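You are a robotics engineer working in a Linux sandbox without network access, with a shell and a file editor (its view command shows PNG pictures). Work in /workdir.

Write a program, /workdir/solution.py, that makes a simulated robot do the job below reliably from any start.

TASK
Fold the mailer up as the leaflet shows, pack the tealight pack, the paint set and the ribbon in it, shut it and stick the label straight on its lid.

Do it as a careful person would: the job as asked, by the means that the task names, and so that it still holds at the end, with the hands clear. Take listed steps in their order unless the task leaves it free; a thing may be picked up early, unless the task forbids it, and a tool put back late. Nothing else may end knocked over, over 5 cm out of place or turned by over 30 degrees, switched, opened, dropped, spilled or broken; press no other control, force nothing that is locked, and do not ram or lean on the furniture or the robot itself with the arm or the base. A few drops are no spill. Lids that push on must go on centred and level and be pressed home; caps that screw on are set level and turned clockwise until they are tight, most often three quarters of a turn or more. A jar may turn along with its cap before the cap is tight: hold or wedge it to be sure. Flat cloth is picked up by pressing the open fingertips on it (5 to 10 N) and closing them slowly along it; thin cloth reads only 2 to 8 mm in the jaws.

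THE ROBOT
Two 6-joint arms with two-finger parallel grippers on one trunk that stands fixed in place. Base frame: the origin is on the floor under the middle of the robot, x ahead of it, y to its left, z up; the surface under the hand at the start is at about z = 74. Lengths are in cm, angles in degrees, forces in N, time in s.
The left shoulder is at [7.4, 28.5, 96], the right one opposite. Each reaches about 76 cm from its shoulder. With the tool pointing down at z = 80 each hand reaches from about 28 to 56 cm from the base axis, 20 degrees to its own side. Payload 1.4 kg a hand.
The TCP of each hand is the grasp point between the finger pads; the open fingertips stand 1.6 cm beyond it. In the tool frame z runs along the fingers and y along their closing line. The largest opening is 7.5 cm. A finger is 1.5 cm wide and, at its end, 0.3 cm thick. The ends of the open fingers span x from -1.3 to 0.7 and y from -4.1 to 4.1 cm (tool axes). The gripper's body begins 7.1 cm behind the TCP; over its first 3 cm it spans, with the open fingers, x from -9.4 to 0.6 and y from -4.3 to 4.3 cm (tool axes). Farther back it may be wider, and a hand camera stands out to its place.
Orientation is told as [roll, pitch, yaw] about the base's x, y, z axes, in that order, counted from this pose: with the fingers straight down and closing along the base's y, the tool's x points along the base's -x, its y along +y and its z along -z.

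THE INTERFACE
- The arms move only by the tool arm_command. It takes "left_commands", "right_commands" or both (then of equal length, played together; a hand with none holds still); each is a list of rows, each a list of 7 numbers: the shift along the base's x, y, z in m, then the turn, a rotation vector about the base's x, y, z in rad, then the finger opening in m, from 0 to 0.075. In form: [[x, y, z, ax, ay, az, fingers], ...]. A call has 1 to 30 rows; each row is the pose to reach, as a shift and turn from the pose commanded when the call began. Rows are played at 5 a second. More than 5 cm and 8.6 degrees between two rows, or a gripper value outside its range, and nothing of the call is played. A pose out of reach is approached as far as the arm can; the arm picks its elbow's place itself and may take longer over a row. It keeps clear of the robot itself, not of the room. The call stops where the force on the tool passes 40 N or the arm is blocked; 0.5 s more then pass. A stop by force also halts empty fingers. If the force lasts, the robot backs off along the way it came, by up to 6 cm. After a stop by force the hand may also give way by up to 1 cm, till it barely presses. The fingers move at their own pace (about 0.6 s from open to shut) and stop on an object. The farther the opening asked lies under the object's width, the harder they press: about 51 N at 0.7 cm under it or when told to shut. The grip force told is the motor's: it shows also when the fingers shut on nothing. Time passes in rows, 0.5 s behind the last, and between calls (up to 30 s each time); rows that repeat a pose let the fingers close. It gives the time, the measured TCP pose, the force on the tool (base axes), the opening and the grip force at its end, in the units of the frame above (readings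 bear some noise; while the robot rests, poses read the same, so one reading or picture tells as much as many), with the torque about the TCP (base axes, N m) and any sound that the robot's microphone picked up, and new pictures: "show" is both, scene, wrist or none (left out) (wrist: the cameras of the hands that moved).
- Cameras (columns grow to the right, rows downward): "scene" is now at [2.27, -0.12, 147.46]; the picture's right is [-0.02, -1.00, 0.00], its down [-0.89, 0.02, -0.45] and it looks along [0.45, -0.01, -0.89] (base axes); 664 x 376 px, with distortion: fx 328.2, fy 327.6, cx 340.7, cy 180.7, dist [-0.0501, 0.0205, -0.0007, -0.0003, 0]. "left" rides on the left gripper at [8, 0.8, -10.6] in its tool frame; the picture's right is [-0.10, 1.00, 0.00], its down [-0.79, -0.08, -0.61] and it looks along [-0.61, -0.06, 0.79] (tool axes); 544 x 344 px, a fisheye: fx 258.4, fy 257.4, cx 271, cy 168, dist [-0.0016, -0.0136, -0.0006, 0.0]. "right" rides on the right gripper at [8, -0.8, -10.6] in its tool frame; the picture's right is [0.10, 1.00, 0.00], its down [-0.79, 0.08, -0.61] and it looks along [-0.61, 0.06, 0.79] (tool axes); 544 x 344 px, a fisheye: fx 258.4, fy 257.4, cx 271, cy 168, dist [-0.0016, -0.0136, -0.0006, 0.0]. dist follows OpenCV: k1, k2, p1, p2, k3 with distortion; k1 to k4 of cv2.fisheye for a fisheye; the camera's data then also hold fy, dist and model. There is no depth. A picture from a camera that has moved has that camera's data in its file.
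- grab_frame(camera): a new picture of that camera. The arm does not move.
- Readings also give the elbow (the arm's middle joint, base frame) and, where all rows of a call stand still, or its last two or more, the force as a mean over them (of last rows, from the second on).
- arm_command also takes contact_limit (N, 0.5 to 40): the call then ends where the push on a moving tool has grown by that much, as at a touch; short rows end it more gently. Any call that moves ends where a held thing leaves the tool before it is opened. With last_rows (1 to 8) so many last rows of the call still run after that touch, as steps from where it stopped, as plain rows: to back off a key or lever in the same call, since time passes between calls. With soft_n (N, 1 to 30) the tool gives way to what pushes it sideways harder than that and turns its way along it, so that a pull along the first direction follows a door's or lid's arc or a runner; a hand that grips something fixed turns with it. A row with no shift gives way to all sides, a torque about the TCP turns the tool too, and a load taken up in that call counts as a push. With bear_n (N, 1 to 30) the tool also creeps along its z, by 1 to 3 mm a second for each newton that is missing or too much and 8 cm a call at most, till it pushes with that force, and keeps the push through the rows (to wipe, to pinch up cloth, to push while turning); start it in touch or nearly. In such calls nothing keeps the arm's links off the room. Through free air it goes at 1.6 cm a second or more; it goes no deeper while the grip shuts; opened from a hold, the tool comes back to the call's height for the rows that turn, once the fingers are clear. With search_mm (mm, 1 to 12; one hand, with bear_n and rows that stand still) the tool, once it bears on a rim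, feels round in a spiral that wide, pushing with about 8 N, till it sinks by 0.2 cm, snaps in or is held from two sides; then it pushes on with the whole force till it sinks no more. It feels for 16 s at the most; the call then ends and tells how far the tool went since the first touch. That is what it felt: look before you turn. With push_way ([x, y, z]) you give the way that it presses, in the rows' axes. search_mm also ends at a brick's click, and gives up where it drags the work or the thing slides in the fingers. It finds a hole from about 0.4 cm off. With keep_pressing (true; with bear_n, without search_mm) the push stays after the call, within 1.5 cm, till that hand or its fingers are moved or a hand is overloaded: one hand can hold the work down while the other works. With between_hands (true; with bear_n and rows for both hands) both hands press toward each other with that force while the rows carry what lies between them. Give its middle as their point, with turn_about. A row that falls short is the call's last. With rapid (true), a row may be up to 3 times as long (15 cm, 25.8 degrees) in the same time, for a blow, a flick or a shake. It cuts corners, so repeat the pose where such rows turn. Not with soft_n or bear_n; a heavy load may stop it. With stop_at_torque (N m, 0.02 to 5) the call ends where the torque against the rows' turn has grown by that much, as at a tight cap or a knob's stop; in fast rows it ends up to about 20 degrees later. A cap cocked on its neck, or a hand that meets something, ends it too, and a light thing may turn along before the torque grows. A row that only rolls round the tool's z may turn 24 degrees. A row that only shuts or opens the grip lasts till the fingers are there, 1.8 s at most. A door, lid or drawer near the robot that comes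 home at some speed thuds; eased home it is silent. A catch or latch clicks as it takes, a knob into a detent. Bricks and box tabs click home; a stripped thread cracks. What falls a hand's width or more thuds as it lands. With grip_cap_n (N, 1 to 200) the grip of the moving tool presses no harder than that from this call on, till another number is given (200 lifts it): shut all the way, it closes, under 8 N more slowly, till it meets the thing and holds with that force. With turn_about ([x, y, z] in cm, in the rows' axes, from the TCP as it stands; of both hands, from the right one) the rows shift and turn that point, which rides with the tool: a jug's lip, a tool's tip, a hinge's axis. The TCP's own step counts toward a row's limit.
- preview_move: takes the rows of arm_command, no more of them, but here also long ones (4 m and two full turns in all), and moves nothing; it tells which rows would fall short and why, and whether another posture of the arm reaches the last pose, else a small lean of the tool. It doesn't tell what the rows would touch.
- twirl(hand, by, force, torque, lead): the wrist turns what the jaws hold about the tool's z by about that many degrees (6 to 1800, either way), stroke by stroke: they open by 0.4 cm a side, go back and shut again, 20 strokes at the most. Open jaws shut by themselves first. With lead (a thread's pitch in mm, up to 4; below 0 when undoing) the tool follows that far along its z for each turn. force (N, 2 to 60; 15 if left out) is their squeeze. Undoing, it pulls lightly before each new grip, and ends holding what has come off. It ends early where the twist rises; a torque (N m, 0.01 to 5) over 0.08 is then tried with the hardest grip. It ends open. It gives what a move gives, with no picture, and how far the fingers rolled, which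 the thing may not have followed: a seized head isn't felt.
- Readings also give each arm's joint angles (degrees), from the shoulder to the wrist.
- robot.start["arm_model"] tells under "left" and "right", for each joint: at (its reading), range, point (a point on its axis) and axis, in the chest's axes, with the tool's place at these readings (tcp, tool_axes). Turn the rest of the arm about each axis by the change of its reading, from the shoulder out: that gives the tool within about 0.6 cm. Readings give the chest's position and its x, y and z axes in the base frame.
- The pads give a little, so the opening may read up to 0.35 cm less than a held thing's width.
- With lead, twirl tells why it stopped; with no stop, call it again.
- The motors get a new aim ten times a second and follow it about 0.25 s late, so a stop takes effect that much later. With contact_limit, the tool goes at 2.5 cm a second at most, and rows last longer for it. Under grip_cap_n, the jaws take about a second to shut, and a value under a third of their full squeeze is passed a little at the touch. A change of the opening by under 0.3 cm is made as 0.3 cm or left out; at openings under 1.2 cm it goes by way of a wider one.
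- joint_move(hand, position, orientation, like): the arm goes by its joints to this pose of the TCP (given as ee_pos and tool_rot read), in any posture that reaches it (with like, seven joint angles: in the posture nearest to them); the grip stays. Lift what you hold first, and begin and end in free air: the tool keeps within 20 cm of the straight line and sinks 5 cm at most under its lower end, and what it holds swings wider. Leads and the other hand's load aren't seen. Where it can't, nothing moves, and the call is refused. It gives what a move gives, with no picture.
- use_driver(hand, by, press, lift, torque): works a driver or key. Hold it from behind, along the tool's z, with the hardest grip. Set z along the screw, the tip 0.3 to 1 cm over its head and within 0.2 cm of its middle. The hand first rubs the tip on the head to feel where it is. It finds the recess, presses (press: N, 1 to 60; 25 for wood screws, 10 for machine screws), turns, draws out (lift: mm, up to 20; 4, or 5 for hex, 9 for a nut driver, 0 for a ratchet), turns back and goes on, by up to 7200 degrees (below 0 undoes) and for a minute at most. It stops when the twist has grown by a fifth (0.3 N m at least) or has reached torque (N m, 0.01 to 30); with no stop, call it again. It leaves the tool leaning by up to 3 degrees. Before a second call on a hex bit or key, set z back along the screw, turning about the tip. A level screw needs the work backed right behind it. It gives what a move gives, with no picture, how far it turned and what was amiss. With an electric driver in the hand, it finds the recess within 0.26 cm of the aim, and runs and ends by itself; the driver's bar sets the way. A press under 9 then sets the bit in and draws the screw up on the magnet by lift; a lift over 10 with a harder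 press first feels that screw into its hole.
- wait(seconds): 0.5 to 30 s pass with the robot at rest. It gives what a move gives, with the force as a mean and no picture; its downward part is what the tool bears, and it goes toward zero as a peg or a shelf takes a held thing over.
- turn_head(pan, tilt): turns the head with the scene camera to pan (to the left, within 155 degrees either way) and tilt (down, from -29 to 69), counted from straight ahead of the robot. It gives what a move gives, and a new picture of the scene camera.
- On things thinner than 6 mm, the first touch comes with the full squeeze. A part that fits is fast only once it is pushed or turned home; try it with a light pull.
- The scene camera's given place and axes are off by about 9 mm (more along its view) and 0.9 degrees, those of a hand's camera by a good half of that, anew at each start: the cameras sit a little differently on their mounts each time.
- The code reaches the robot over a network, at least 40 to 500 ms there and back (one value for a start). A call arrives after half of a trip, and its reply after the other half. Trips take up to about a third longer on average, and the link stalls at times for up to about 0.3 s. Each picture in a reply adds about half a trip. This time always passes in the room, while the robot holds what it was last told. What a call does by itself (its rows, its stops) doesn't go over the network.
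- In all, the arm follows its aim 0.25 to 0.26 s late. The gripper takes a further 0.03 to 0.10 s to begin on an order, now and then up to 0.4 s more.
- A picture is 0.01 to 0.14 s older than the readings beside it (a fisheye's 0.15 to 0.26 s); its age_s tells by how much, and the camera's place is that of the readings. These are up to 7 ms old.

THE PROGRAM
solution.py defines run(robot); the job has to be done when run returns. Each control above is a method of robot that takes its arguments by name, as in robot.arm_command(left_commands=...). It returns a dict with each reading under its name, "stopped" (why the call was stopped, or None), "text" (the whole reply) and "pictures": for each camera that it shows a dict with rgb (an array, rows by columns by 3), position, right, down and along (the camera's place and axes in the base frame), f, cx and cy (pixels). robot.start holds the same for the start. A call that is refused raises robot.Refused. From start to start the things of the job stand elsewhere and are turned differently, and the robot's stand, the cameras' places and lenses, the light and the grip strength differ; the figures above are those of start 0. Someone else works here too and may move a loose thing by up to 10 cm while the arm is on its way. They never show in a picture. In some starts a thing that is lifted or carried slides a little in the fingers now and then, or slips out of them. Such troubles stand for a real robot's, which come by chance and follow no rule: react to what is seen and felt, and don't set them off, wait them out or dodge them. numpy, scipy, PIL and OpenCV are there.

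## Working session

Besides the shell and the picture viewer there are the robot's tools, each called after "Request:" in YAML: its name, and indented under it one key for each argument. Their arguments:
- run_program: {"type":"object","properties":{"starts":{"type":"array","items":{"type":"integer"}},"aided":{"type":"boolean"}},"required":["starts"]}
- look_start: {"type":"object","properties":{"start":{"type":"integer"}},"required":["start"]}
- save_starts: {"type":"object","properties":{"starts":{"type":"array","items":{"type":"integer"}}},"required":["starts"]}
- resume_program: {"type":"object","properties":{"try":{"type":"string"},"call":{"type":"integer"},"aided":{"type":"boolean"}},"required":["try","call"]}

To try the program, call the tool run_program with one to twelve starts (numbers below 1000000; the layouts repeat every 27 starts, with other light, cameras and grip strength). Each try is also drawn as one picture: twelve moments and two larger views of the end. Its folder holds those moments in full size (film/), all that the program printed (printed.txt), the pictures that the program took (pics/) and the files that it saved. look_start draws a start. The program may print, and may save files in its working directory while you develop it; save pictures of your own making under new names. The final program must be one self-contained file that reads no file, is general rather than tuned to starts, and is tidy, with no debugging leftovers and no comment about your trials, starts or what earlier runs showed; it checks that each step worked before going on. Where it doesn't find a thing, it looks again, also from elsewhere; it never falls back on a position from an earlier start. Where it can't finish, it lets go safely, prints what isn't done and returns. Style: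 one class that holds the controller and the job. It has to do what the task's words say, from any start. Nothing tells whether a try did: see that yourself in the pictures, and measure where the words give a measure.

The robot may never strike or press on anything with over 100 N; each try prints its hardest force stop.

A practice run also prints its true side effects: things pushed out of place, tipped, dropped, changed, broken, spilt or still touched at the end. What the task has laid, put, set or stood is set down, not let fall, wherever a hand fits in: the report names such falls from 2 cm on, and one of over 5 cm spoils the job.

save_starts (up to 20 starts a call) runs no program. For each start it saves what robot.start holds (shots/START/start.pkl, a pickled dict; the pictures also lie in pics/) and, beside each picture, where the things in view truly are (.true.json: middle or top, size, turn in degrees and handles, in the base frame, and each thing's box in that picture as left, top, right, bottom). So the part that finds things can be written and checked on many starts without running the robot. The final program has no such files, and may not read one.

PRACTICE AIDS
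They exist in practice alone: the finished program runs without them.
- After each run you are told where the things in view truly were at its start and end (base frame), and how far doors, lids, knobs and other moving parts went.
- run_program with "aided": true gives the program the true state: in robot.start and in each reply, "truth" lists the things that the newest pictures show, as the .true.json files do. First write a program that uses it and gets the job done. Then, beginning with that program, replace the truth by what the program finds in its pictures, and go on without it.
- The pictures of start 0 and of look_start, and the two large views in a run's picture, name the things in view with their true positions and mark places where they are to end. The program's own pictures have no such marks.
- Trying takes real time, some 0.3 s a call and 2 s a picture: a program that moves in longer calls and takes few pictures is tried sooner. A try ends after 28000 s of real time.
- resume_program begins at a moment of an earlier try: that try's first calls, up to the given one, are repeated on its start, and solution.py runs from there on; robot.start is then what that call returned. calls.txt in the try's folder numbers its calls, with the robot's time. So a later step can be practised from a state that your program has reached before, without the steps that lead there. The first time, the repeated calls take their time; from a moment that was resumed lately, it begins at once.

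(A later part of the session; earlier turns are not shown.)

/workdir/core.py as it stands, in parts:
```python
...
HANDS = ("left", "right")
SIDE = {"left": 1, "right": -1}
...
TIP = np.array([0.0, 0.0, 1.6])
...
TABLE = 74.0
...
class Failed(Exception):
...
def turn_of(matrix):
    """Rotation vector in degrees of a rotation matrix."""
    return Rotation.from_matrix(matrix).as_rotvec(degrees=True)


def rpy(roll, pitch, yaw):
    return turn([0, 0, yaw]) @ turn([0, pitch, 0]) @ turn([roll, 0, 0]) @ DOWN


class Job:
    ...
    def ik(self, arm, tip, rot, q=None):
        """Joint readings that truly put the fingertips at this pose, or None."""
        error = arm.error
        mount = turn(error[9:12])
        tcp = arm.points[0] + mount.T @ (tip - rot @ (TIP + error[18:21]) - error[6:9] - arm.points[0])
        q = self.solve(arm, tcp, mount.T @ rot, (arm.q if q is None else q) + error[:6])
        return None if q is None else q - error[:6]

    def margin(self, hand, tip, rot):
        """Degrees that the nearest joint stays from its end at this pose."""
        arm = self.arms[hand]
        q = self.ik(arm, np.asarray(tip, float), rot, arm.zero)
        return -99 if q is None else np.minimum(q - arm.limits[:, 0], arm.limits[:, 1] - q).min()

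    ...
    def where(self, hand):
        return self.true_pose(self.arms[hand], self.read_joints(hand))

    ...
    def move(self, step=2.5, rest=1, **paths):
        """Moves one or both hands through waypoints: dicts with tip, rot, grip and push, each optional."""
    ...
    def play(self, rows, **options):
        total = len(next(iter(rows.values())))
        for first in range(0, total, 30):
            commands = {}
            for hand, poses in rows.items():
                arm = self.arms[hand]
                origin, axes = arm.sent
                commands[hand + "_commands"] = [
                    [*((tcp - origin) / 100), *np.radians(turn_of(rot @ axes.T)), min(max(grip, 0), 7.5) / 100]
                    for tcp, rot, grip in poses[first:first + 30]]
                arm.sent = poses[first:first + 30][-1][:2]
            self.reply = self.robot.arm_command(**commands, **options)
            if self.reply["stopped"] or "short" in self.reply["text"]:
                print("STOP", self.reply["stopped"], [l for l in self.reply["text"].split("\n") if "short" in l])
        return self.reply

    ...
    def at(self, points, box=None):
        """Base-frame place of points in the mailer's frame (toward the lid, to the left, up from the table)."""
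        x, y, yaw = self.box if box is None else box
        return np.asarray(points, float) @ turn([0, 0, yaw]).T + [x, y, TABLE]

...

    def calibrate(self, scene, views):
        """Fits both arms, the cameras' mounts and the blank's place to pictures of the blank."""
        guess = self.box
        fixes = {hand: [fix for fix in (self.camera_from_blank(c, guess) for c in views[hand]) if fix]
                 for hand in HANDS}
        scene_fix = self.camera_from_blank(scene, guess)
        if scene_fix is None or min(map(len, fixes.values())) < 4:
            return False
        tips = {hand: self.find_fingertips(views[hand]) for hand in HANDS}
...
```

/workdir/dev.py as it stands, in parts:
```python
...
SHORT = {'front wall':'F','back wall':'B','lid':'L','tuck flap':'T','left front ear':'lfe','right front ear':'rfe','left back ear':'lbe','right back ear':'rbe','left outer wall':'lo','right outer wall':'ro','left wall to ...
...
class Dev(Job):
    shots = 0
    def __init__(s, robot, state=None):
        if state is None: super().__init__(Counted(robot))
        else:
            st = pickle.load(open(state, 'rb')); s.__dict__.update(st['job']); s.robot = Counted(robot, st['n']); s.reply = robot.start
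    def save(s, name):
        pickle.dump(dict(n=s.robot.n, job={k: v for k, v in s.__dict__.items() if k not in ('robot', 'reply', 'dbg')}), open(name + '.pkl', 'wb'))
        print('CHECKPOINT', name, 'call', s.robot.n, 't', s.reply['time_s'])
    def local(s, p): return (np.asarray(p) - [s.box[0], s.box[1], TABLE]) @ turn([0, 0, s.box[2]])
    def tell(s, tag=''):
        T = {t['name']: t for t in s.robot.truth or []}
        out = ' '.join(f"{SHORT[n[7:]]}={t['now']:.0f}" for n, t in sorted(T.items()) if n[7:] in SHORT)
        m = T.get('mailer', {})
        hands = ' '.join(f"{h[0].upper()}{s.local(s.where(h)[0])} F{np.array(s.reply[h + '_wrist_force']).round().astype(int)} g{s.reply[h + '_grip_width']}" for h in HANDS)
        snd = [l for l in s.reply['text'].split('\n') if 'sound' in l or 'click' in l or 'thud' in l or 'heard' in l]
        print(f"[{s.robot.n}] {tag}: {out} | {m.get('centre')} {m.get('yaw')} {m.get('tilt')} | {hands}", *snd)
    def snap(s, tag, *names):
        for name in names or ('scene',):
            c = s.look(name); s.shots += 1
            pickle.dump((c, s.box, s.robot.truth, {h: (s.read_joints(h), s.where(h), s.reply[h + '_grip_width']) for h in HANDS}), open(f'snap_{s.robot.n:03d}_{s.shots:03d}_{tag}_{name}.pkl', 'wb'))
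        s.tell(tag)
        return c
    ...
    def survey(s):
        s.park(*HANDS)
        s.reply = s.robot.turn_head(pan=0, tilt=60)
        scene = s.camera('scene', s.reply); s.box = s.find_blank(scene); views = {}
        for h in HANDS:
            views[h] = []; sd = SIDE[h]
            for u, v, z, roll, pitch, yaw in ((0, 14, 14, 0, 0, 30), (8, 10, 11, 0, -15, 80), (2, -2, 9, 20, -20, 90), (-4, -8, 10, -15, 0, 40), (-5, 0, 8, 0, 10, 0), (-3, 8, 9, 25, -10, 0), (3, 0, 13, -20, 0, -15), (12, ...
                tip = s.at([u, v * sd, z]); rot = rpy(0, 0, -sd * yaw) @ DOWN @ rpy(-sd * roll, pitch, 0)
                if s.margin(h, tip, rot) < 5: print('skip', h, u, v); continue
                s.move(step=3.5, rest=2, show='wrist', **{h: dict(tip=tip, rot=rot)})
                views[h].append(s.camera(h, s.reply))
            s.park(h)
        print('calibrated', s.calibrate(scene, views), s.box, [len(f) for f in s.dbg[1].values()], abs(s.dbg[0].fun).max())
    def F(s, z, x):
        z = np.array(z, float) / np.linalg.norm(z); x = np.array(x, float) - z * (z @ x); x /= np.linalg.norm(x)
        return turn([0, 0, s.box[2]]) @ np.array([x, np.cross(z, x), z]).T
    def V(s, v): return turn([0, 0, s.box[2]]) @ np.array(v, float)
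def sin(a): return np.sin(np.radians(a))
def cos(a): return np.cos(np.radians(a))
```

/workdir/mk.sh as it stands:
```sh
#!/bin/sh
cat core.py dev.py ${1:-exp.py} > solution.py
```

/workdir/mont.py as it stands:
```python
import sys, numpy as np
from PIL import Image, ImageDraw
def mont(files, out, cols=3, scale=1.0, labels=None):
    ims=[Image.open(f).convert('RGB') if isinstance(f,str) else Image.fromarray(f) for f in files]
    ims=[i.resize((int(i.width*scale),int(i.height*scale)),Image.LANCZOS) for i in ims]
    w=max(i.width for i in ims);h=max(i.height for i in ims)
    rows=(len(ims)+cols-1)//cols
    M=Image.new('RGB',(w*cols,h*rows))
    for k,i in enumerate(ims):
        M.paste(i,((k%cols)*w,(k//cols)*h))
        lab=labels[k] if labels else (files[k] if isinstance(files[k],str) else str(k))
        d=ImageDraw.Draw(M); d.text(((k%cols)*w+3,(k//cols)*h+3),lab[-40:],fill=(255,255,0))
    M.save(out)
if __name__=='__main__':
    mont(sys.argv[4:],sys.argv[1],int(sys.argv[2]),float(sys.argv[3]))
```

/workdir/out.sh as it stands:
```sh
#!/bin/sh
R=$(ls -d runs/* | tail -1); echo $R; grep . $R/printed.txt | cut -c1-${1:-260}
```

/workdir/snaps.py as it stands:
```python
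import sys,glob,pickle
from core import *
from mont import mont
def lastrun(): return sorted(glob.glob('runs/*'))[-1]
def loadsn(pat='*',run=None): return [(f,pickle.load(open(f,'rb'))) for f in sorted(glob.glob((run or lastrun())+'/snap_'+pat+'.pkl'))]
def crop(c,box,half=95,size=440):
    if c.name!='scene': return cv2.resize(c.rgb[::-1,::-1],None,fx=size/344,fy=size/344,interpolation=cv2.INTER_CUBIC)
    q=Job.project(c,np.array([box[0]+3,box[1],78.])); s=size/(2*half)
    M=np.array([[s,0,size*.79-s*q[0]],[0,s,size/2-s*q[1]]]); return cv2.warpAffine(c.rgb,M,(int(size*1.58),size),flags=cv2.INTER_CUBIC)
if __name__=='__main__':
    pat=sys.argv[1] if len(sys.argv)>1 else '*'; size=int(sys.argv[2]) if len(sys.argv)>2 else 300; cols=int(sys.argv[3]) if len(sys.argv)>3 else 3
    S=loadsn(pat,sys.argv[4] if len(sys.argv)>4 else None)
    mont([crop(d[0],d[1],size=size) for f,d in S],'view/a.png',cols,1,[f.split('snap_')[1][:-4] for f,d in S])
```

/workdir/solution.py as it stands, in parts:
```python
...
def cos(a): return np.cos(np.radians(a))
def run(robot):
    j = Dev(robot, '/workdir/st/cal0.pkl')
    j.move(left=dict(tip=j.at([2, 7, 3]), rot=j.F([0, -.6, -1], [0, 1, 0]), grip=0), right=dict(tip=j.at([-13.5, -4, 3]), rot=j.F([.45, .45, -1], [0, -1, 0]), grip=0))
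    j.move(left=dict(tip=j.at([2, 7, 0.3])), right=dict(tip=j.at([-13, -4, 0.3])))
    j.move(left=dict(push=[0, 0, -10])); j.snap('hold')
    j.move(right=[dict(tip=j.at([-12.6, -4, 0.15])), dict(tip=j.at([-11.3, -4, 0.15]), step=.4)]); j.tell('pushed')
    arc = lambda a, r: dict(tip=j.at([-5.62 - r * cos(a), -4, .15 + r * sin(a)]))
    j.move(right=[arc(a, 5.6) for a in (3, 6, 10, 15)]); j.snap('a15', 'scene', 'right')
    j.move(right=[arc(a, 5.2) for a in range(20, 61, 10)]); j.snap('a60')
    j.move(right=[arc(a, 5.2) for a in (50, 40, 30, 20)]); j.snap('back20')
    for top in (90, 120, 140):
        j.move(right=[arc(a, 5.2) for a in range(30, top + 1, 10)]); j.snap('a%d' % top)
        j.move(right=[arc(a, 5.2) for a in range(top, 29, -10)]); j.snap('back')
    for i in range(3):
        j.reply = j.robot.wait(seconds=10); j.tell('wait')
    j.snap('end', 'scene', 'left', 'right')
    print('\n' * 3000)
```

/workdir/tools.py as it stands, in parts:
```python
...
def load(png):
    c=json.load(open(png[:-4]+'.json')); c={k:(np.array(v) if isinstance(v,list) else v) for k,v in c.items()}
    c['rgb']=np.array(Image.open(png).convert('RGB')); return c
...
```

```bash
cd /workdir; ./out.sh; python3 snaps.py '*' 260 4
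```

```text
runs/007_start0
STOP None ["right hand out of reach, approached as far as the arm can: row 18 (row 18: the arm would meet the robot's body; short by 2.0 cm and 4.0 degrees)"]
STOP None ["right hand out of reach, approached as far as the arm can: row 1 (row 1: the arm would meet the robot's body; short by 1.8 cm and 1.0 degrees)"]
[19] hold: B=-0 F=0 lbe=0 lfe=0 li=-0 lo=-0 lt=0 rfe=-0 ro=-0 rt=0 | [35.5, 4.3, 74.1] -86.0 0 | L[-0.89 10.57  0.54] F[ 0 -1  2] g0.0 R[-13.19  -7.87   4.75] F[ 0 -1  1] g0.0
[20] pushed: B=-0 F=0 lbe=0 lfe=0 li=-0 lo=-0 lt=0 rfe=-0 ro=-0 rt=0 | [35.5, 4.3, 74.1] -86.0 0 | L[-0.89 10.56  0.54] F[ 0 -1  2] g0.0 R[-11.21  -7.6    4.68] F[-1  0  1] g0.0
[23] a15: B=-0 F=0 lbe=0 lfe=0 li=-0 lo=-0 lt=0 rfe=-0 ro=-0 rt=0 | [35.5, 4.3, 74.1] -86.0 0 | L[-0.89 10.57  0.54] F[ 1 -1  2] g0.0 R[-10.68  -7.03   6.52] F[-1  0 -2] g0.0
[25] a60: B=-0 F=0 lbe=0 lfe=0 li=-0 lo=-0 lt=0 rfe=-0 ro=-0 rt=0 | [35.5, 4.3, 74.1] -86.0 0 | L[-0.89 10.57  0.53] F[0 0 2] g0.0 R[-7.74 -7.22  9.6 ] F[0 0 0] g0.0
[27] back20: B=-0 F=0 lbe=0 lfe=0 li=-0 lo=-0 lt=0 rfe=-0 ro=-0 rt=0 | [35.5, 4.3, 74.1] -86.0 0 | L[-0.89 10.57  0.53] F[ 0 -1  3] g0.0 R[-10.38  -7.51   6.67] F[ 1 -1  1] g0.0
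[29] a90: B=-0 F=0 lbe=0 lfe=0 li=-0 lo=-0 lt=0 rfe=-0 ro=-0 rt=0 | [35.5, 4.3, 74.1] -86.0 0 | L[-0.89 10.57  0.53] F[0 0 3] g0.0 R[-5.29 -7.32  9.95] F[-1 -1  0] g0.0
[31] back: B=-0 F=0 lbe=0 lfe=0 li=-0 lo=-0 lt=0 rfe=-0 ro=-0 rt=0 | [35.5, 4.3, 74.1] -86.0 0 | L[-0.89 10.56  0.53] F[ 0 -1  3] g0.0 R[-9.78 -7.56  7.37] F[0 1 1] g0.0
[33] a120: B=-0 F=0 lbe=0 lfe=0 li=-0 lo=-0 lt=0 rfe=-0 ro=-0 rt=0 | [35.5, 4.3, 74.1] -86.0 0 | L[-0.89 10.57  0.53] F[0 0 3] g0.0 R[-2.87 -7.4   9.28] F[ 0 -2  0] g0.0
[35] back: B=-0 F=0 lbe=0 lfe=0 li=-0 lo=-0 lt=0 rfe=-0 ro=-0 rt=0 | [35.5, 4.3, 74.1] -86.0 0 | L[-0.89 10.56  0.53] F[ 0 -1  3] g0.0 R[-9.93 -7.48  7.35] F[ 1 -1  0] g0.0
[37] a140: F=0 lbe=0 lfe=0 li=-0 lo=-0 lt=0 rbe=-0 rfe=-0 ro=-0 rt=0 | [35.5, 4.3, 74.1] -86.0 0 | L[-0.89 10.56  0.53] F[-1  0  3] g0.0 R[-1.35 -7.4   7.96] F[-1 -1 -1] g0.0
[39] back: B=-0 F=0 lbe=0 lfe=0 li=-0 lo=-0 lt=0 rfe=-0 ro=-0 rt=0 | [35.5, 4.3, 74.1] -86.0 0 | L[-0.89 10.56  0.53] F[ 0 -1  3] g0.0 R[-9.74 -7.57  7.42] F[ 1 -1  0] g0.0
[40] wait: B=-0 F=0 lbe=0 lfe=0 li=-0 lo=-0 lt=0 rfe=-0 ro=-0 rt=0 | [35.5, 4.3, 74.1] -86.0 0 | L[-0.89 10.56  0.53] F[0 1 3] g0.0 R[-9.8  -7.62  7.36] F[0 0 0] g0.0
[41] wait: B=-0 F=0 lbe=0 lfe=0 li=-0 lo=-0 lt=0 rfe=-0 ro=-0 rt=0 | [35.5, 4.3, 74.1] -86.0 0 | L[-0.89 10.56  0.53] F[1 0 3] g0.0 R[-9.83 -7.64  7.31] F[0 0 1] g0.0
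[42] wait: B=-0 F=0 lbe=0 lfe=0 li=-0 lo=-0 lt=0 rfe=-0 ro=-0 rt=0 | [35.5, 4.3, 74.1] -86.0 0 | L[-0.9  10.56  0.53] F[0 0 2] g0.0 R[-9.88 -7.65  7.23] F[ 2 -1  0] g0.0
[45] end: B=-0 F=0 lbe=0 lfe=0 li=-0 lo=-0 lt=0 rfe=-0 ro=-0 rt=0 | [35.5, 4.3, 74.1] -86.0 0 | L[-0.9  10.56  0.53] F[0 0 2] g0.0 R[-9.88 -7.65  7.23] F[ 2 -1  0] g0.0
```

View /workdir/view/a.png

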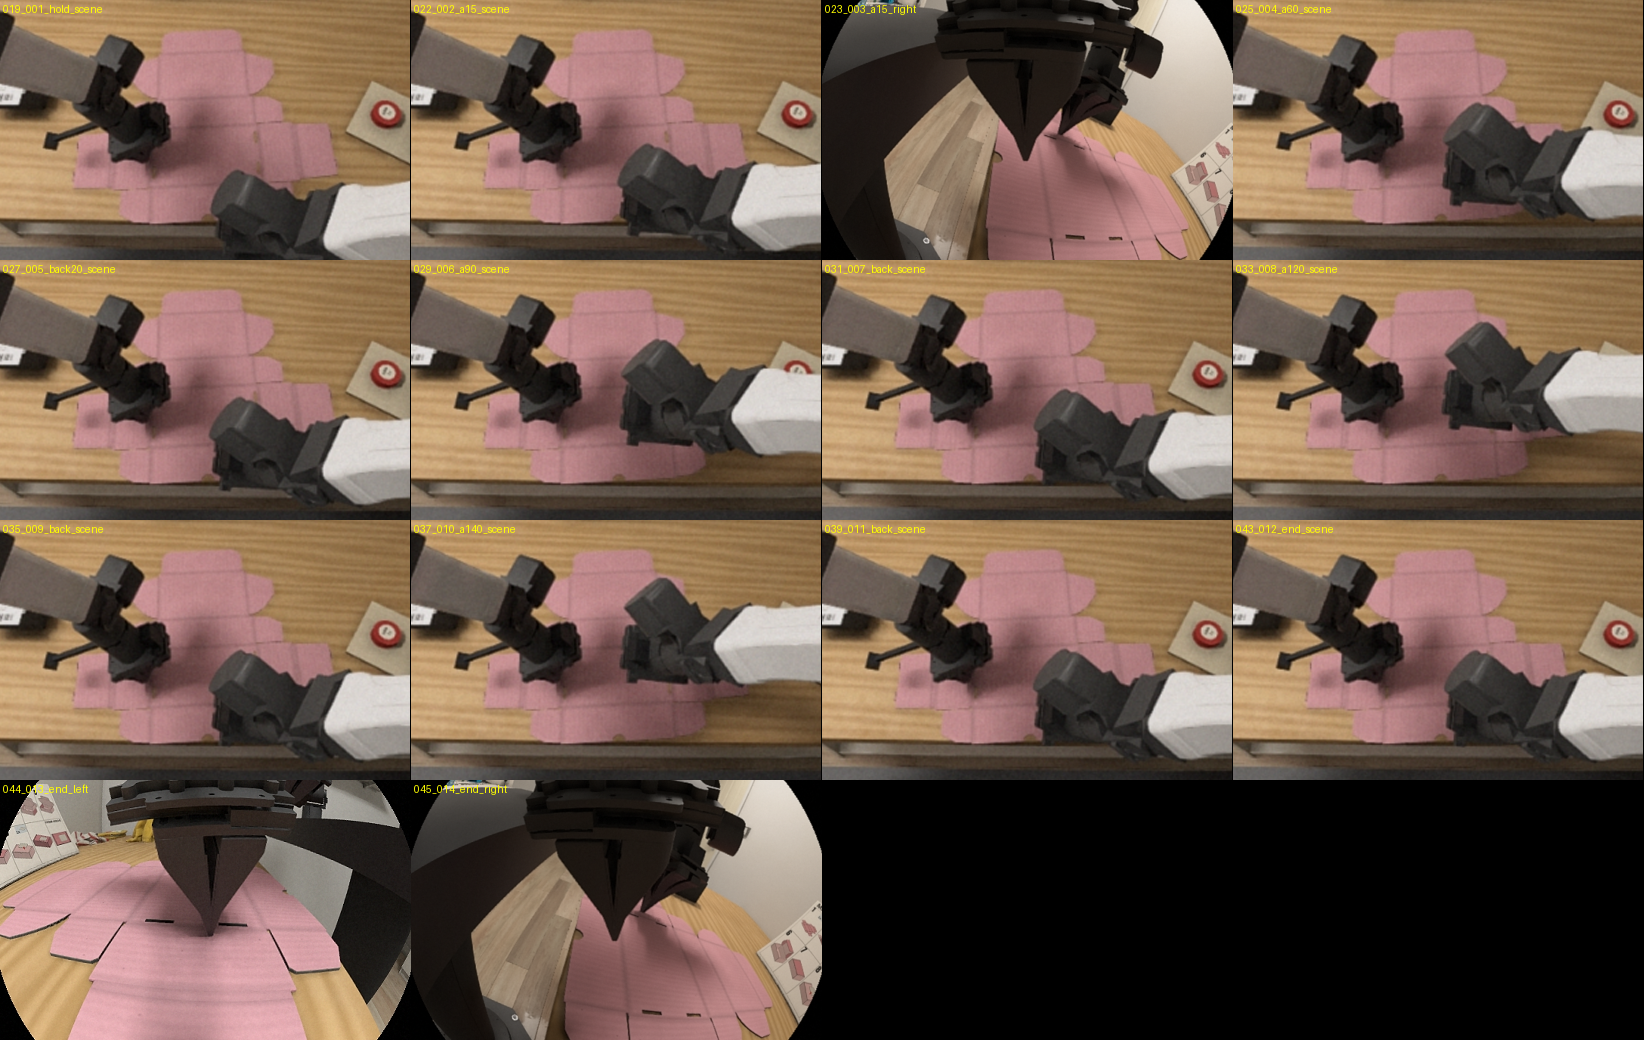

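```bash
cd /workdir; python3 - <<'EOF'
s=open('core.py').read()
s=s.replace('''                print("STOP", self.reply["stopped"], [l for l in self.reply["text"].split("\\n") if "short" in l])''','''                raise Failed(f"{self.reply['stopped']} {[l for l in self.reply['text'].splitlines() if 'short' in l]}")''')
open('core.py','w').write(s)
s=open('dev.py').read()
s+='''
def run(robot):
    try: exp(robot)
    except Exception:
        import traceback; print(traceback.format_exc()[-700:])
    print('\\n' * 3000)
'''
open('dev.py','w').write(s)
EOF
cat > exp.py <<'EOF'
def exp(robot):
    j = Dev(robot); j.survey(); j.save('cal')
    a = j.arms['right']
    def probe(tip, R):
        p0, R0 = a.sent; rv = np.radians(turn_of(R @ R0.T)); rows = []
        for x in [40] + list(range(32, 3, -1)):
            rows.append([*((np.array([x, tip[0], tip[1]]) - R @ TIP - p0) / 100), *rv, 0.0])
        t = j.robot.preview_move(right_commands=rows)['text']
        import re
        m = re.search(r'row (\d+): ([^;]*)', t)
        return (34 - int(m.group(1)), m.group(2)[-22:]) if m else t[:60]
    for name, R in (('down0', rpy(0, 0, 0)), ('down90', rpy(0, 0, 90)), ('p-30', rpy(0, -30, 0)), ('y90r25', rpy(-25, 0, 90)), ('y90r-25', rpy(25, 0, 90)), ('y90p-30', rpy(0, -30, 90))):
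        print(name, [probe((-5, z), R) for z in (68, 74, 80, 86)])
    j.move(left=dict(tip=j.at([2, 7, 3]), rot=j.F([0, -.6, -1], [0, 1, 0]), grip=0), right=dict(tip=j.at([-13.5, -4, 3]), rot=j.F([.35, .45, -1], [0, -1, 0]), grip=0))
    j.move(left=dict(tip=j.at([2, 7, 0.3])), right=dict(tip=j.at([-13, -4, 0.3])))
    j.move(left=dict(push=[0, 0, -10])); j.snap('hold')
    j.move(right=[dict(tip=j.at([-12.6, -4, 0.15])), dict(tip=j.at([-11.3, -4, 0.15]), step=.4)]); j.tell('pushed')
    arc = lambda a, r: dict(tip=j.at([-5.62 - r * cos(a), -4, .15 + r * sin(a)]))
    j.move(right=[arc(a, 5.6) for a in (3, 6, 10, 15)]); j.snap('a15', 'right')
    j.move(right=[arc(a, 5.2) for a in range(20, 61, 10)]); j.snap('a60', 'right')
    j.move(right=[arc(a, 5.2) for a in (50, 40, 30, 20)]); j.snap('back20', 'right')
    for top in (90, 120, 140):
        j.move(right=[arc(a, 5.2) for a in range(30, top + 1, 10)]); j.snap('a%d' % top, 'right')
        j.move(right=[arc(a, 5.2) for a in range(top, 29, -10)]); j.snap('back', 'right')
    for i in range(3):
        j.reply = j.robot.wait(seconds=10); j.tell('wait')
    j.snap('end', 'scene', 'left')
EOF
./mk.sh
```

```text
(no output)
```

Request:
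run_program:
  starts: [5]
  aided: true

```text
start 5: the program ran to its end; ended at 35 s after 11 calls; force stops 0; side effects: none; picture: runs/008_start5/film.png
truly, at the start (base frame, cm): mailer middle [42.6, -3.6, 74.1], turned -86.0 degrees; tealight pack middle [42.2, -40.5, 75.9], turned -73.0 degrees; mailer inside top [43.0, -3.6, 74.3], turned -86.0 degrees; paint set middle [50.9, -38.3, 75.9], turned -80.0 degrees; ribbon middle [59.6, -36.1, 75.8], turned -76.0 degrees; label middle [54.5, 31.0, 81.5], turned -90.0 degrees; mailer left front ear middle [33.0, 7.7, 74.1], turned to -0.0 degrees (shut 90.0, open 0.0); mailer front wall middle [33.8, -4.3, 74.1], turned to -0.0 degrees (shut 90.0, open 0.0); mailer left outer wall middle [41.6, 9.4, 74.1], turned to -0.0 degrees (shut 90.0, open 0.0); mailer left wall top middle [41.3, 12.8, 74.1], turned to 0.0 degrees (shut 90.0, open 0.0); mailer left inner wall middle [41.0, 16.3, 74.1], turned to 0.0 degrees (shut 90.0, open 0.0); mailer left back ear middle [50.3, 9.0, 74.1], turned to 0.0 degrees (shut 90.0, open 0.0); mailer right front ear middle [34.9, -16.2, 74.1], turned to -0.0 degrees (shut 90.0, open 0.0); mailer back wall middle [51.4, -2.9, 74.1], turned to -0.0 degrees (shut 90.0, open 0.0); mailer right outer wall middle [43.6, -16.6, 74.1], turned to -0.0 degrees (shut 90.0, open 0.0); mailer right wall top middle [43.8, -20.0, 74.1], turned to 0.0 degrees (shut 90.0, open 0.0)
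truly, at the end (base frame, cm): mailer middle [42.6, -3.6, 74.1], turned -86.0 degrees; tealight pack middle [42.2, -40.5, 75.9], turned -73.0 degrees; mailer inside top [43.0, -3.6, 74.3], turned -86.0 degrees; paint set middle [50.9, -38.3, 75.9], turned -80.0 degrees; ribbon middle [59.6, -36.1, 75.8], turned -76.0 degrees; label middle [54.5, 31.0, 81.5], turned -90.0 degrees; project board middle [50.9, -38.3, 74.4], turned -76.0 degrees; mailer right inner wall middle [44.1, -23.4, 74.1], turned to 0.0 degrees (shut 90.0, open 0.0); mailer right wall top middle [43.8, -20.0, 74.1], turned to 0.0 degrees (shut 90.0, open 0.0); mailer right front ear middle [34.9, -16.2, 74.1], turned to -0.0 degrees (shut 90.0, open 0.0); mailer left inner wall middle [41.0, 16.3, 74.1], turned to 0.0 degrees (shut 90.0, open 0.0); mailer right outer wall middle [43.6, -16.6, 74.1], turned to -0.0 degrees (shut 90.0, open 0.0); label feeder middle [59.5, 31.0, 77.7], turned -90.0 degrees; mailer left wall top middle [41.3, 12.8, 74.1], turned to 0.0 degrees (shut 90.0, open 0.0); mailer left front ear middle [33.0, 7.7, 74.1], turned to -0.0 degrees (shut 90.0, open 0.0); mailer left outer wall middle [41.6, 9.4, 74.1], turned to -0.0 degrees (shut 90.0, open 0.0)
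truly, parts that move: mailer left front ear turns from 90 (shut) to 0 (open) degrees: -0 at the start, -0 to -0 on the way, -0 at the end; mailer front wall turns from 90 (shut) to 0 (open) degrees: -0 at the start, -0 to -0 on the way, -0 at the end; mailer left outer wall turns from 90 (shut) to 0 (open) degrees: -0 at the start, -0 to -0 on the way, -0 at the end; mailer left wall top turns from 90 (shut) to 0 (open) degrees: 0 at the start, 0 to 0 on the way, 0 at the end; mailer left inner wall turns from 90 (shut) to 0 (open) degrees: 0 at the start, 0 to 0 on the way, 0 at the end; mailer left back ear turns from 90 (shut) to 0 (open) degrees: 0 at the start, 0 to 0 on the way, 0 at the end; mailer right front ear turns from 90 (shut) to 0 (open) degrees: -0 at the start, -0 to -0 on the way, -0 at the end; mailer back wall turns from 90 (shut) to 0 (open) degrees: -0 at the start, -0 to -0 on the way, -0 at the end
```

```bash
cd /workdir; ./out.sh 200; python3 snaps.py '*' 240 4
```

```text
runs/008_start5
skip left 2 -2
skip left -4 -8
skip left -5 0
skip left 3 0
skip left 12 3
skip right 2 -2
skip right -4 -8
skip right 3 0
skip right 12 3
Traceback (most recent call last):
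  File "solution.py", line 454, in run
    try: exp(robot)
         ~~~^^^^^^^
  File "solution.py", line 459, in exp
    j = Dev(robot); j.survey(); j.save('cal')
                    ~~~~~~~~^^
  File "solution.py", line 445, in survey
    print('calibrated', s.calibrate(scene, views), s.box, [len(f) for f in s.dbg[1].values()], abs(s.dbg[0].fun).max())
                                                                           ^^^^^
AttributeError: 'Dev' object has no attribute 'dbg'
Traceback (most recent call last):
  File "/workdir/snaps.py", line 13, in <module>
    mont([crop(d[0],d[1],size=size) for f,d in S],'view/a.png',cols,1,[f.split('snap_')[1][:-4] for f,d in S])
    ~~~~^^^^^^^^^^^^^^^^^^^^^^^^^^^^^^^^^^^^^^^^^^^^^^^^^^^^^^^^^^^^^^^^^^^^^^^^^^^^^^^^^^^^^^^^^^^^^^^^^^^^^^
  File "/workdir/mont.py", line 6, in mont
    w=max(i.width for i in ims);h=max(i.height for i in ims)
ValueError: max() iterable argument is empty
```

View /workdir/view/a.png

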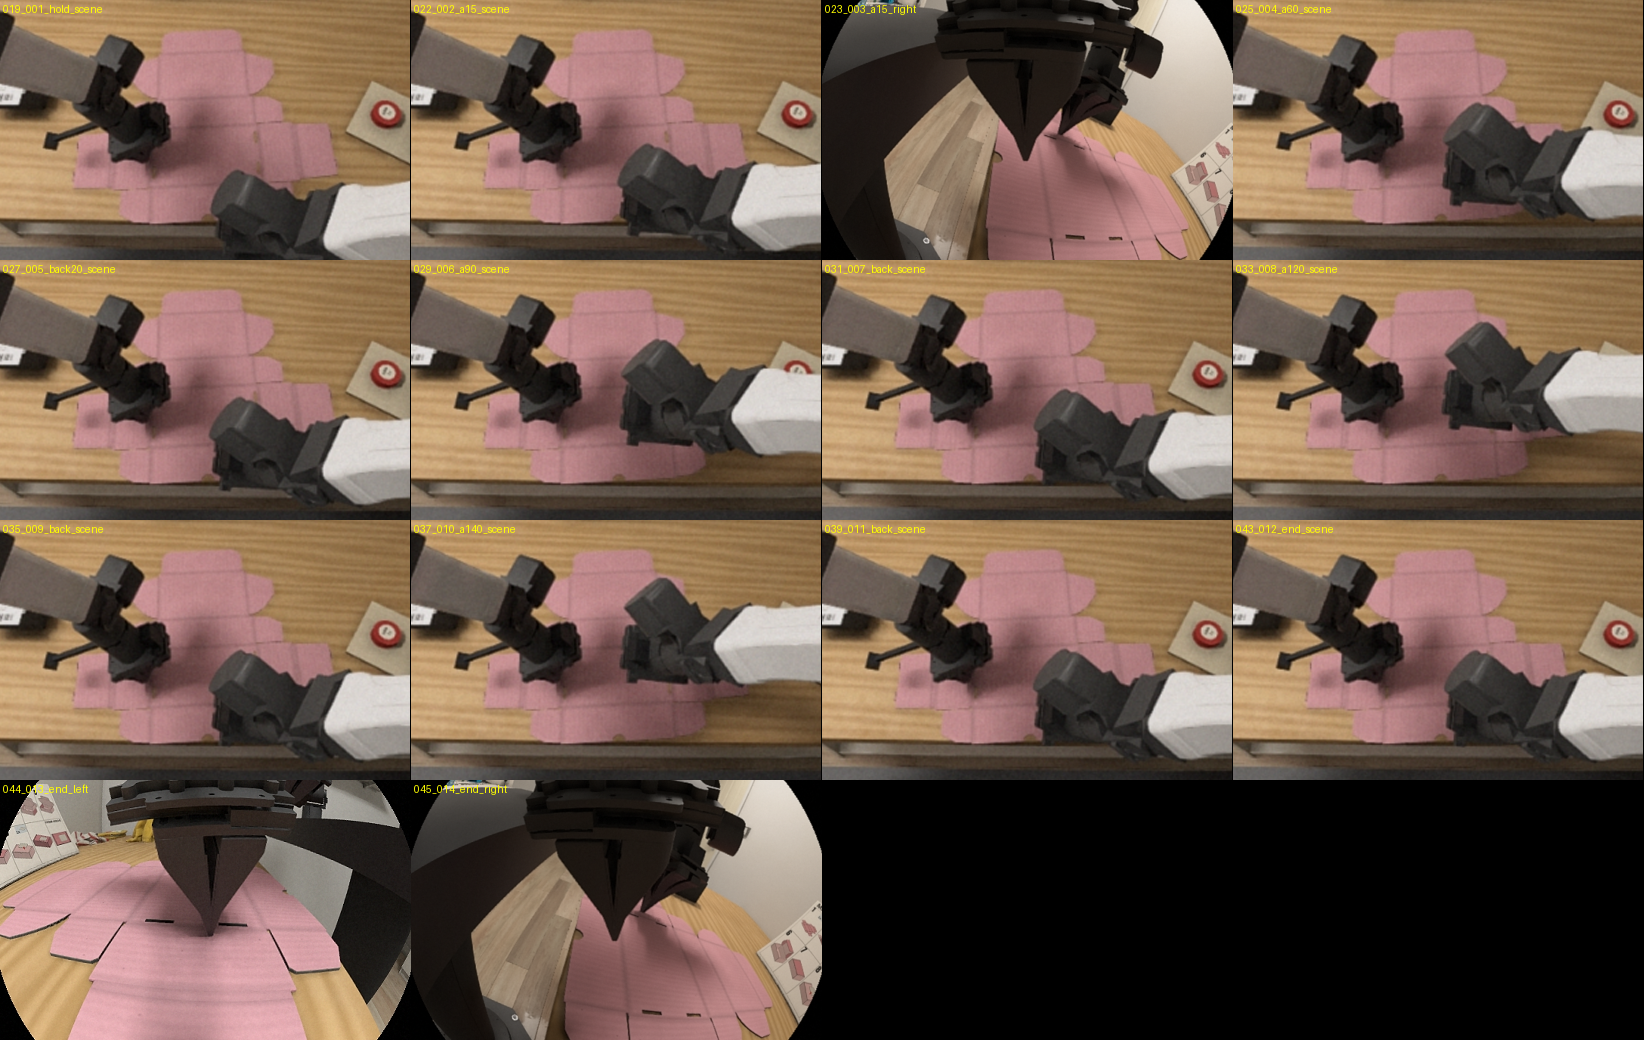

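```bash
cd /workdir; python3 - <<'EOF'
s=open('core.py').read()
s=s.replace('''    def calibrate(self, scene, views):''','''    def survey_poses(self, hand, count=8):
        """Well-reached poses, as unlike as may be, from which that hand's camera sees the blank."""
        arm, side, random = self.arms[hand], SIDE[hand], np.random.default_rng(0)
        poses, joints = [], []
        while len(poses) < 60:
            roll, pitch, yaw, u, v, height = random.uniform([-30, -35, 0, -9, -10, 6], [30, 10, 100, 10, 14, 15])
            tip, rot = self.at([u, side * v, height]), rpy(roll, pitch, -side * yaw)
            sight = rot @ [-0.35, 0, 0.94]
            eye = tip + rot @ [8, 0, -12.2]
            target = eye + sight * (TABLE - eye[2]) / sight[2]
            wrist = tip + rot @ [-4.4, 0, -18]
            if (np.linalg.norm(target - self.at([3, 0, 0])) < 14 and min(eye[0], wrist[0]) > 23 and eye[2] > TABLE + 14
                    and self.margin(hand, tip, rot) > 8):
                poses.append((tip, rot))
                joints.append(self.ik(arm, tip, rot, arm.zero) / [10, 15, 20, 20, 20, 30])
        chosen = [0]
        while len(chosen) < count:
            apart = np.linalg.norm(np.array(joints)[:, None] - np.array(joints)[chosen], axis=2).min(1)
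            chosen.append(int(apart.argmax()))
        return [poses[index] for index in sorted(chosen, key=lambda index: joints[index][0])]

    def calibrate(self, scene, views):''')
open('core.py','w').write(s)
s=open('dev.py').read()
a=s.index("            for u, v, z, roll"); b=s.index("                s.move(step=3.5")
s=s[:a]+"            for tip, rot in s.survey_poses(h):\n"+s[b:]
open('dev.py','w').write(s)
EOF
./mk.sh; python3 - <<'EOF'
from core import *
import pickle,time
st=pickle.load(open('shots/5/start.pkl','rb')); j=Job(SimpleNamespace(start=st))
for box in ([42.6,-3.6,4],[42.1,-15,26],[32,11,-10]):
  j.box=np.array(box)
  for h in HANDS:
    t=time.time(); P=j.survey_poses(h); print(time.time()-t)
EOF
```

```text
0.743567705154419
0.7428553104400635
2.411684989929199
0.31157612800598145
0.15315866470336914
0.6435165405273438
```

Request:
run_program:
  starts: [5]
  aided: true

```text
start 5: the program ran to its end; ended at 147 s after 72 calls; force stops 0; side effects: parcel is still touched; picture: runs/009_start5/film.png
truly, at the start (base frame, cm): mailer middle [42.6, -3.6, 74.1], turned -86.0 degrees; tealight pack middle [42.2, -40.5, 75.9], turned -73.0 degrees; mailer inside top [43.0, -3.6, 74.3], turned -86.0 degrees; paint set middle [50.9, -38.3, 75.9], turned -80.0 degrees; ribbon middle [59.6, -36.1, 75.8], turned -76.0 degrees; label middle [54.5, 31.0, 81.5], turned -90.0 degrees; mailer left front ear middle [33.0, 7.7, 74.1], turned to -0.0 degrees (shut 90.0, open 0.0); mailer front wall middle [33.8, -4.3, 74.1], turned to -0.0 degrees (shut 90.0, open 0.0); mailer left outer wall middle [41.6, 9.4, 74.1], turned to -0.0 degrees (shut 90.0, open 0.0); mailer left wall top middle [41.3, 12.8, 74.1], turned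 to 0.0 degrees (shut 90.0, open 0.0); mailer left inner wall middle [41.0, 16.3, 74.1], turned to 0.0 degrees (shut 90.0, open 0.0); mailer left back ear middle [50.3, 9.0, 74.1], turned to 0.0 degrees (shut 90.0, open 0.0); mailer right front ear middle [34.9, -16.2, 74.1], turned to -0.0 degrees (shut 90.0, open 0.0); mailer back wall middle [51.4, -2.9, 74.1], turned to -0.0 degrees (shut 90.0, open 0.0); mailer right outer wall middle [43.6, -16.6, 74.1], turned to -0.0 degrees (shut 90.0, open 0.0); mailer right wall top middle [43.8, -20.0, 74.1], turned to 0.0 degrees (shut 90.0, open 0.0)
truly, at the end (base frame, cm): mailer middle [42.6, -3.6, 74.1], turned -86.0 degrees; mailer inside top [43.0, -3.6, 74.3], turned -86.0 degrees; paint set middle [50.9, -38.3, 75.9], turned -80.0 degrees; ribbon middle [59.6, -36.1, 75.8], turned -76.0 degrees; mailer left outer wall middle [41.6, 9.4, 74.1], turned to 0.0 degrees (shut 90.0, open 0.0); mailer front wall middle [33.8, -4.3, 74.2], turned to 1.3 degrees (shut 90.0, open 0.0); mailer left back ear middle [50.3, 9.0, 74.1], turned to 0.0 degrees (shut 90.0, open 0.0); mailer right front ear middle [34.9, -16.2, 74.2], turned to 0.0 degrees (shut 90.0, open 0.0); mailer left wall top middle [41.3, 12.8, 74.2], turned to -0.0 degrees (shut 90.0, open 0.0); mailer back wall middle [51.4, -2.9, 74.1], turned to 0.0 degrees (shut 90.0, open 0.0); mailer left front ear middle [33.0, 7.7, 74.2], turned to 0.0 degrees (shut 90.0, open 0.0); mailer left inner wall middle [41.0, 16.2, 74.2], turned to -0.0 degrees (shut 90.0, open 0.0); mailer right outer wall middle [43.6, -16.6, 74.2], turned to -0.0 degrees (shut 90.0, open 0.0); mailer left lid wing middle [59.2, 8.7, 74.1], turned to 0.0 degrees (shut 90.0, open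 0.0); mailer right wall top middle [43.9, -20.0, 74.1], turned to 0.0 degrees (shut 90.0, open 0.0); mailer lid middle [60.0, -2.3, 74.1], turned to -0.0 degrees (shut 90.0, open 0.0)
truly, parts that move: mailer left front ear turns from 90 (shut) to 0 (open) degrees: -0 at the start, -0 to -0 on the way, 0 at the end; mailer front wall turns from 90 (shut) to 0 (open) degrees: -0 at the start, -0 to 1.3 on the way, 1.3 at the end; mailer left outer wall turns from 90 (shut) to 0 (open) degrees: -0 at the start, -0 to -0 on the way, 0 at the end; mailer left wall top turns from 90 (shut) to 0 (open) degrees: 0 at the start, 0 to 0 on the way, -0 at the end; mailer left inner wall turns from 90 (shut) to 0 (open) degrees: 0 at the start, 0 to 0 on the way, -0 at the end; mailer left back ear turns from 90 (shut) to 0 (open) degrees: 0 at the start, 0 to 0 on the way, 0 at the end; mailer right front ear turns from 90 (shut) to 0 (open) degrees: -0 at the start, -0 to -0 on the way, 0 at the end; mailer back wall turns from 90 (shut) to 0 (open) degrees: -0 at the start, -0 to -0 on the way, 0 at the end
```

```bash
cd /workdir; ./out.sh 200; python3 snaps.py '*' 240 4
```

```text
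runs/009_start5
calibrated True [42.1  -3.42  4.78] [8, 8] 3.4078683230194953
CHECKPOINT cal call 20 t 63.2
down0 [(26, " meet the robot's body"), (16, " meet the robot's body"), (16, " meet the robot's body"), 'every row is in reach']
down90 [(18, " meet the robot's body"), (22, " meet the robot's body"), (21, " meet the robot's body"), (4, " meet the robot's body")]
p-30 [(25, " meet the robot's body"), (31, " meet the robot's body"), (20, " meet the robot's body"), (16, " meet the robot's body")]
y90r25 [(27, " meet the robot's body"), (24, " meet the robot's body"), (25, " meet the robot's body"), (20, " meet the robot's body")]
y90r-25 [(13, " meet the robot's body"), (33, '(1 is at the shoulder)'), (33, '(1 is at the shoulder)'), (33, '(1 is at the shoulder)')]
y90p-30 [(22, " meet the robot's body"), (22, " meet the robot's body"), (22, " meet the robot's body"), (20, " meet the robot's body")]
[48] hold: B=0 F=-0 lbe=0 lfe=0 li=-0 lw=0 lo=0 lt=-0 L=0 rfe=-0 ro=-0 | [42.6, -3.6, 74.1] -86.0 0 | L[1.86 7.2  0.32] F[ 0  1 12] g0.0 R[-13.26  -4.22   0.19] F[ 0 -1  1] g0.0
[49] pushed: B=0 F=-0 lbe=0 lfe=0 li=-0 lw=0 lo=0 lt=-0 rfe=0 ro=-0 rt=0 | [42.6, -3.6, 74.1] -86.0 0 | L[1.87 7.2  0.32] F[ 0  1 13] g0.0 R[-11.87  -4.1   -0.15] F[-3  0  0] g0.0
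[51] a15: B=0 F=1 lbe=0 lfe=0 li=-0 lw=0 lo=0 lt=-0 rfe=0 ro=-0 rt=0 | [42.6, -3.6, 74.1] -86.0 0 | L[1.87 7.2  0.32] F[ 0  1 12] g0.0 R[-10.99  -3.82   1.71] F[ 0 -1 -1] g0.0
[53] a60: B=0 F=1 lbe=0 lfe=0 li=-0 lw=0 lo=0 lt=-0 rfe=0 ro=-0 rt=0 | [42.6, -3.6, 74.1] -86.0 0 | L[1.87 7.2  0.32] F[ 0  1 12] g0.0 R[-8.3  -4.    4.51] F[0 0 0] g0.0
[55] back20: B=0 F=1 lbe=0 lfe=0 li=-0 lw=0 lo=0 lt=-0 rfe=0 ro=-0 rt=0 | [42.6, -3.6, 74.1] -86.0 0 | L[1.87 7.2  0.32] F[-1  1 12] g0.0 R[-10.59  -4.19   1.77] F[-1  0  1] g0.0
[57] a90: B=0 F=1 lbe=0 lfe=0 li=-0 lw=0 lo=0 lt=-0 rfe=0 ro=-0 rt=0 | [42.6, -3.6, 74.1] -86.0 0 | L[1.87 7.2  0.32] F[-1  1 12] g0.0 R[-5.67 -4.13  5.14] F[-2  0  0] g0.0
[59] back: B=0 F=1 lbe=0 lfe=0 li=-0 lw=0 lo=0 lt=-0 rfe=0 ro=-0 rt=0 | [42.6, -3.6, 74.1] -86.0 0 | L[1.87 7.2  0.32] F[-1  1 12] g0.0 R[-10.33  -4.16   2.58] F[0 0 1] g0.0
[61] a120: B=0 F=1 lbe=0 lfe=0 li=-0 lo=0 lt=-0 rbe=0 rfe=0 ro=-0 rt=0 | [42.6, -3.6, 74.1] -86.0 0 | L[1.87 7.2  0.32] F[ 0  1 13] g0.0 R[-3.01 -4.03  4.57] F[0 0 0] g0.0
[63] back: B=0 F=1 lbe=0 lfe=0 li=-0 lw=0 lo=0 lt=-0 rfe=0 ro=-0 rt=0 | [42.6, -3.6, 74.1] -86.0 0 | L[1.87 7.19 0.32] F[ 0  2 13] g0.0 R[-10.38  -4.05   2.64] F[0 0 0] g0.0
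[65] a140: B=0 F=1 lbe=0 lfe=0 li=-0 lo=0 lt=-0 rbe=0 rfe=0 ro=-0 rt=0 | [42.6, -3.6, 74.1] -86.0 0 | L[1.88 7.19 0.32] F[-1  0 12] g0.0 R[-1.61 -4.    3.41] F[-1 -1  0] g0.0
[67] back: B=0 F=1 lbe=0 lfe=0 li=-0 lw=0 lo=0 lt=-0 rfe=0 ro=-0 rt=0 | [42.6, -3.6, 74.1] -86.0 0 | L[1.88 7.19 0.32] F[ 0  1 14] g0.0 R[-10.27  -4.09   2.52] F[0 0 1] g0.0
[68] wait: B=0 F=1 lbe=0 lfe=0 li=-0 lw=0 lo=0 lt=-0 rfe=0 ro=-0 rt=0 | [42.6, -3.6, 74.1] -86.0 0 | L[1.88 7.19 0.32] F[ 0  1 13] g0.0 R[-10.34  -4.11   2.48] F[ 0 -1  0] g0.0
[69] wait: B=0 F=1 lbe=0 lfe=0 li=-0 lw=0 lo=0 lt=-0 rfe=0 ro=-0 rt=0 | [42.6, -3.6, 74.1] -86.0 0 | L[1.88 7.19 0.32] F[-1  2 13] g0.0 R[-10.4   -4.13   2.44] F[0 0 0] g0.0
[70] wait: B=0 F=1 lbe=0 lfe=0 li=-0 lw=0 lo=0 lt=-0 rfe=0 ro=-0 rt=0 | [42.6, -3.6, 74.1] -86.0 0 | L[1.88 7.19 0.32] F[-1  0 11] g0.0 R[-10.42  -4.14   2.41] F[0 0 0] g0.0
[72] end: B=0 F=1 lbe=0 lfe=0 li=-0 lw=0 lo=0 lt=-0 L=-0 rfe=0 ro=-0 rt=0 | [42.6, -3.6, 74.1] -86.0 0 | L[1.88 7.19 0.32] F[-1  0 11] g0.0 R[-10.42  -4.14   2.41] F[0 0 0] g0.0
```

```bash
cd /workdir; cp runs/009_start5/cal.pkl st/cal5.pkl; python3 - <<'EOF'
s=open('dev.py').read()
s=s.replace("if n[7:] in SHORT)","if n[7:] in SHORT and abs(t['now']) > 0.5)")
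s=s.replace("""| {m.get('centre')} {m.get('yaw')} {m.get('tilt')} |""","""| {' '.join(map(str, [*m.get('centre', []), m.get('yaw'), m.get('tilt')]))} |""")
s=s.replace("""F{np.array(s.reply[h + '_wrist_force']).round().astype(int)} g{s.reply[h + '_grip_width']}" for h in HANDS)""","""F{np.array(s.reply[h + '_wrist_force']).round().astype(int).tolist()} g{s.reply[h + '_grip_width']:.1f}".replace(', ', ',') for h in s.show)""")
s=s.replace("{s.local(s.where(h)[0])}","{s.local(s.where(h)[0]).round(2).tolist()}").replace("    shots = 0\n","    shots = 0; show = HANDS\n")
open('dev.py','w').write(s)
EOF
cat > exp.py <<'EOF'
def exp(robot):
    j = Dev(robot, '/workdir/st/cal5.pkl')
    j.move(left=dict(tip=j.at([2, 7, 3]), rot=j.F([0, -.6, -1], [0, 1, 0]), grip=0), right=dict(tip=j.at([-13.5, -4, 3]), rot=j.F([.45, 0, -1], [0, -1, 0]), grip=0))
    j.move(left=dict(tip=j.at([2, 7, 0.3])), right=dict(tip=j.at([-13, -4, 0.3])))
    j.move(left=dict(push=[0, 0, -15])); j.snap('hold'); j.show = ['right']
    j.move(right=[dict(tip=j.at([-12.6, -4, 0.1])), dict(tip=j.at([-12.1, -4, 0.1]), step=.4), dict(push=j.V([7, 0, 0]))]); j.tell('pushed')
    arc = lambda a, r, **k: dict(tip=j.at([-5.62 - r * cos(a), -4, .1 + r * sin(a)]), **k)
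    for a in (3, 6, 10, 15, 20): j.move(right=arc(a, 6.45)); j.tell('a%d' % a)
    j.snap('a20', 'right')
    j.move(right=arc(20, 5.0, push=[0, 0, 0])); j.tell('under')
    j.move(right=[arc(a, 5.0) for a in range(30, 61, 10)]); j.snap('a60', 'right')
    j.move(right=[arc(a, 5.0) for a in (50, 40, 30, 20)]); j.snap('back20', 'right')
    for top in (90, 120, 140):
        j.move(right=[arc(a, 5.0) for a in range(30, top + 1, 10)]); j.snap('a%d' % top, 'right')
        j.move(right=[arc(a, 5.0) for a in range(top, 29, -10)]); j.snap('back', 'right')
    for i in range(2):
        j.reply = j.robot.wait(seconds=15); j.tell('wait')
    j.snap('end', 'scene', 'left')
EOF
./mk.sh
```

```text
(no output)
```

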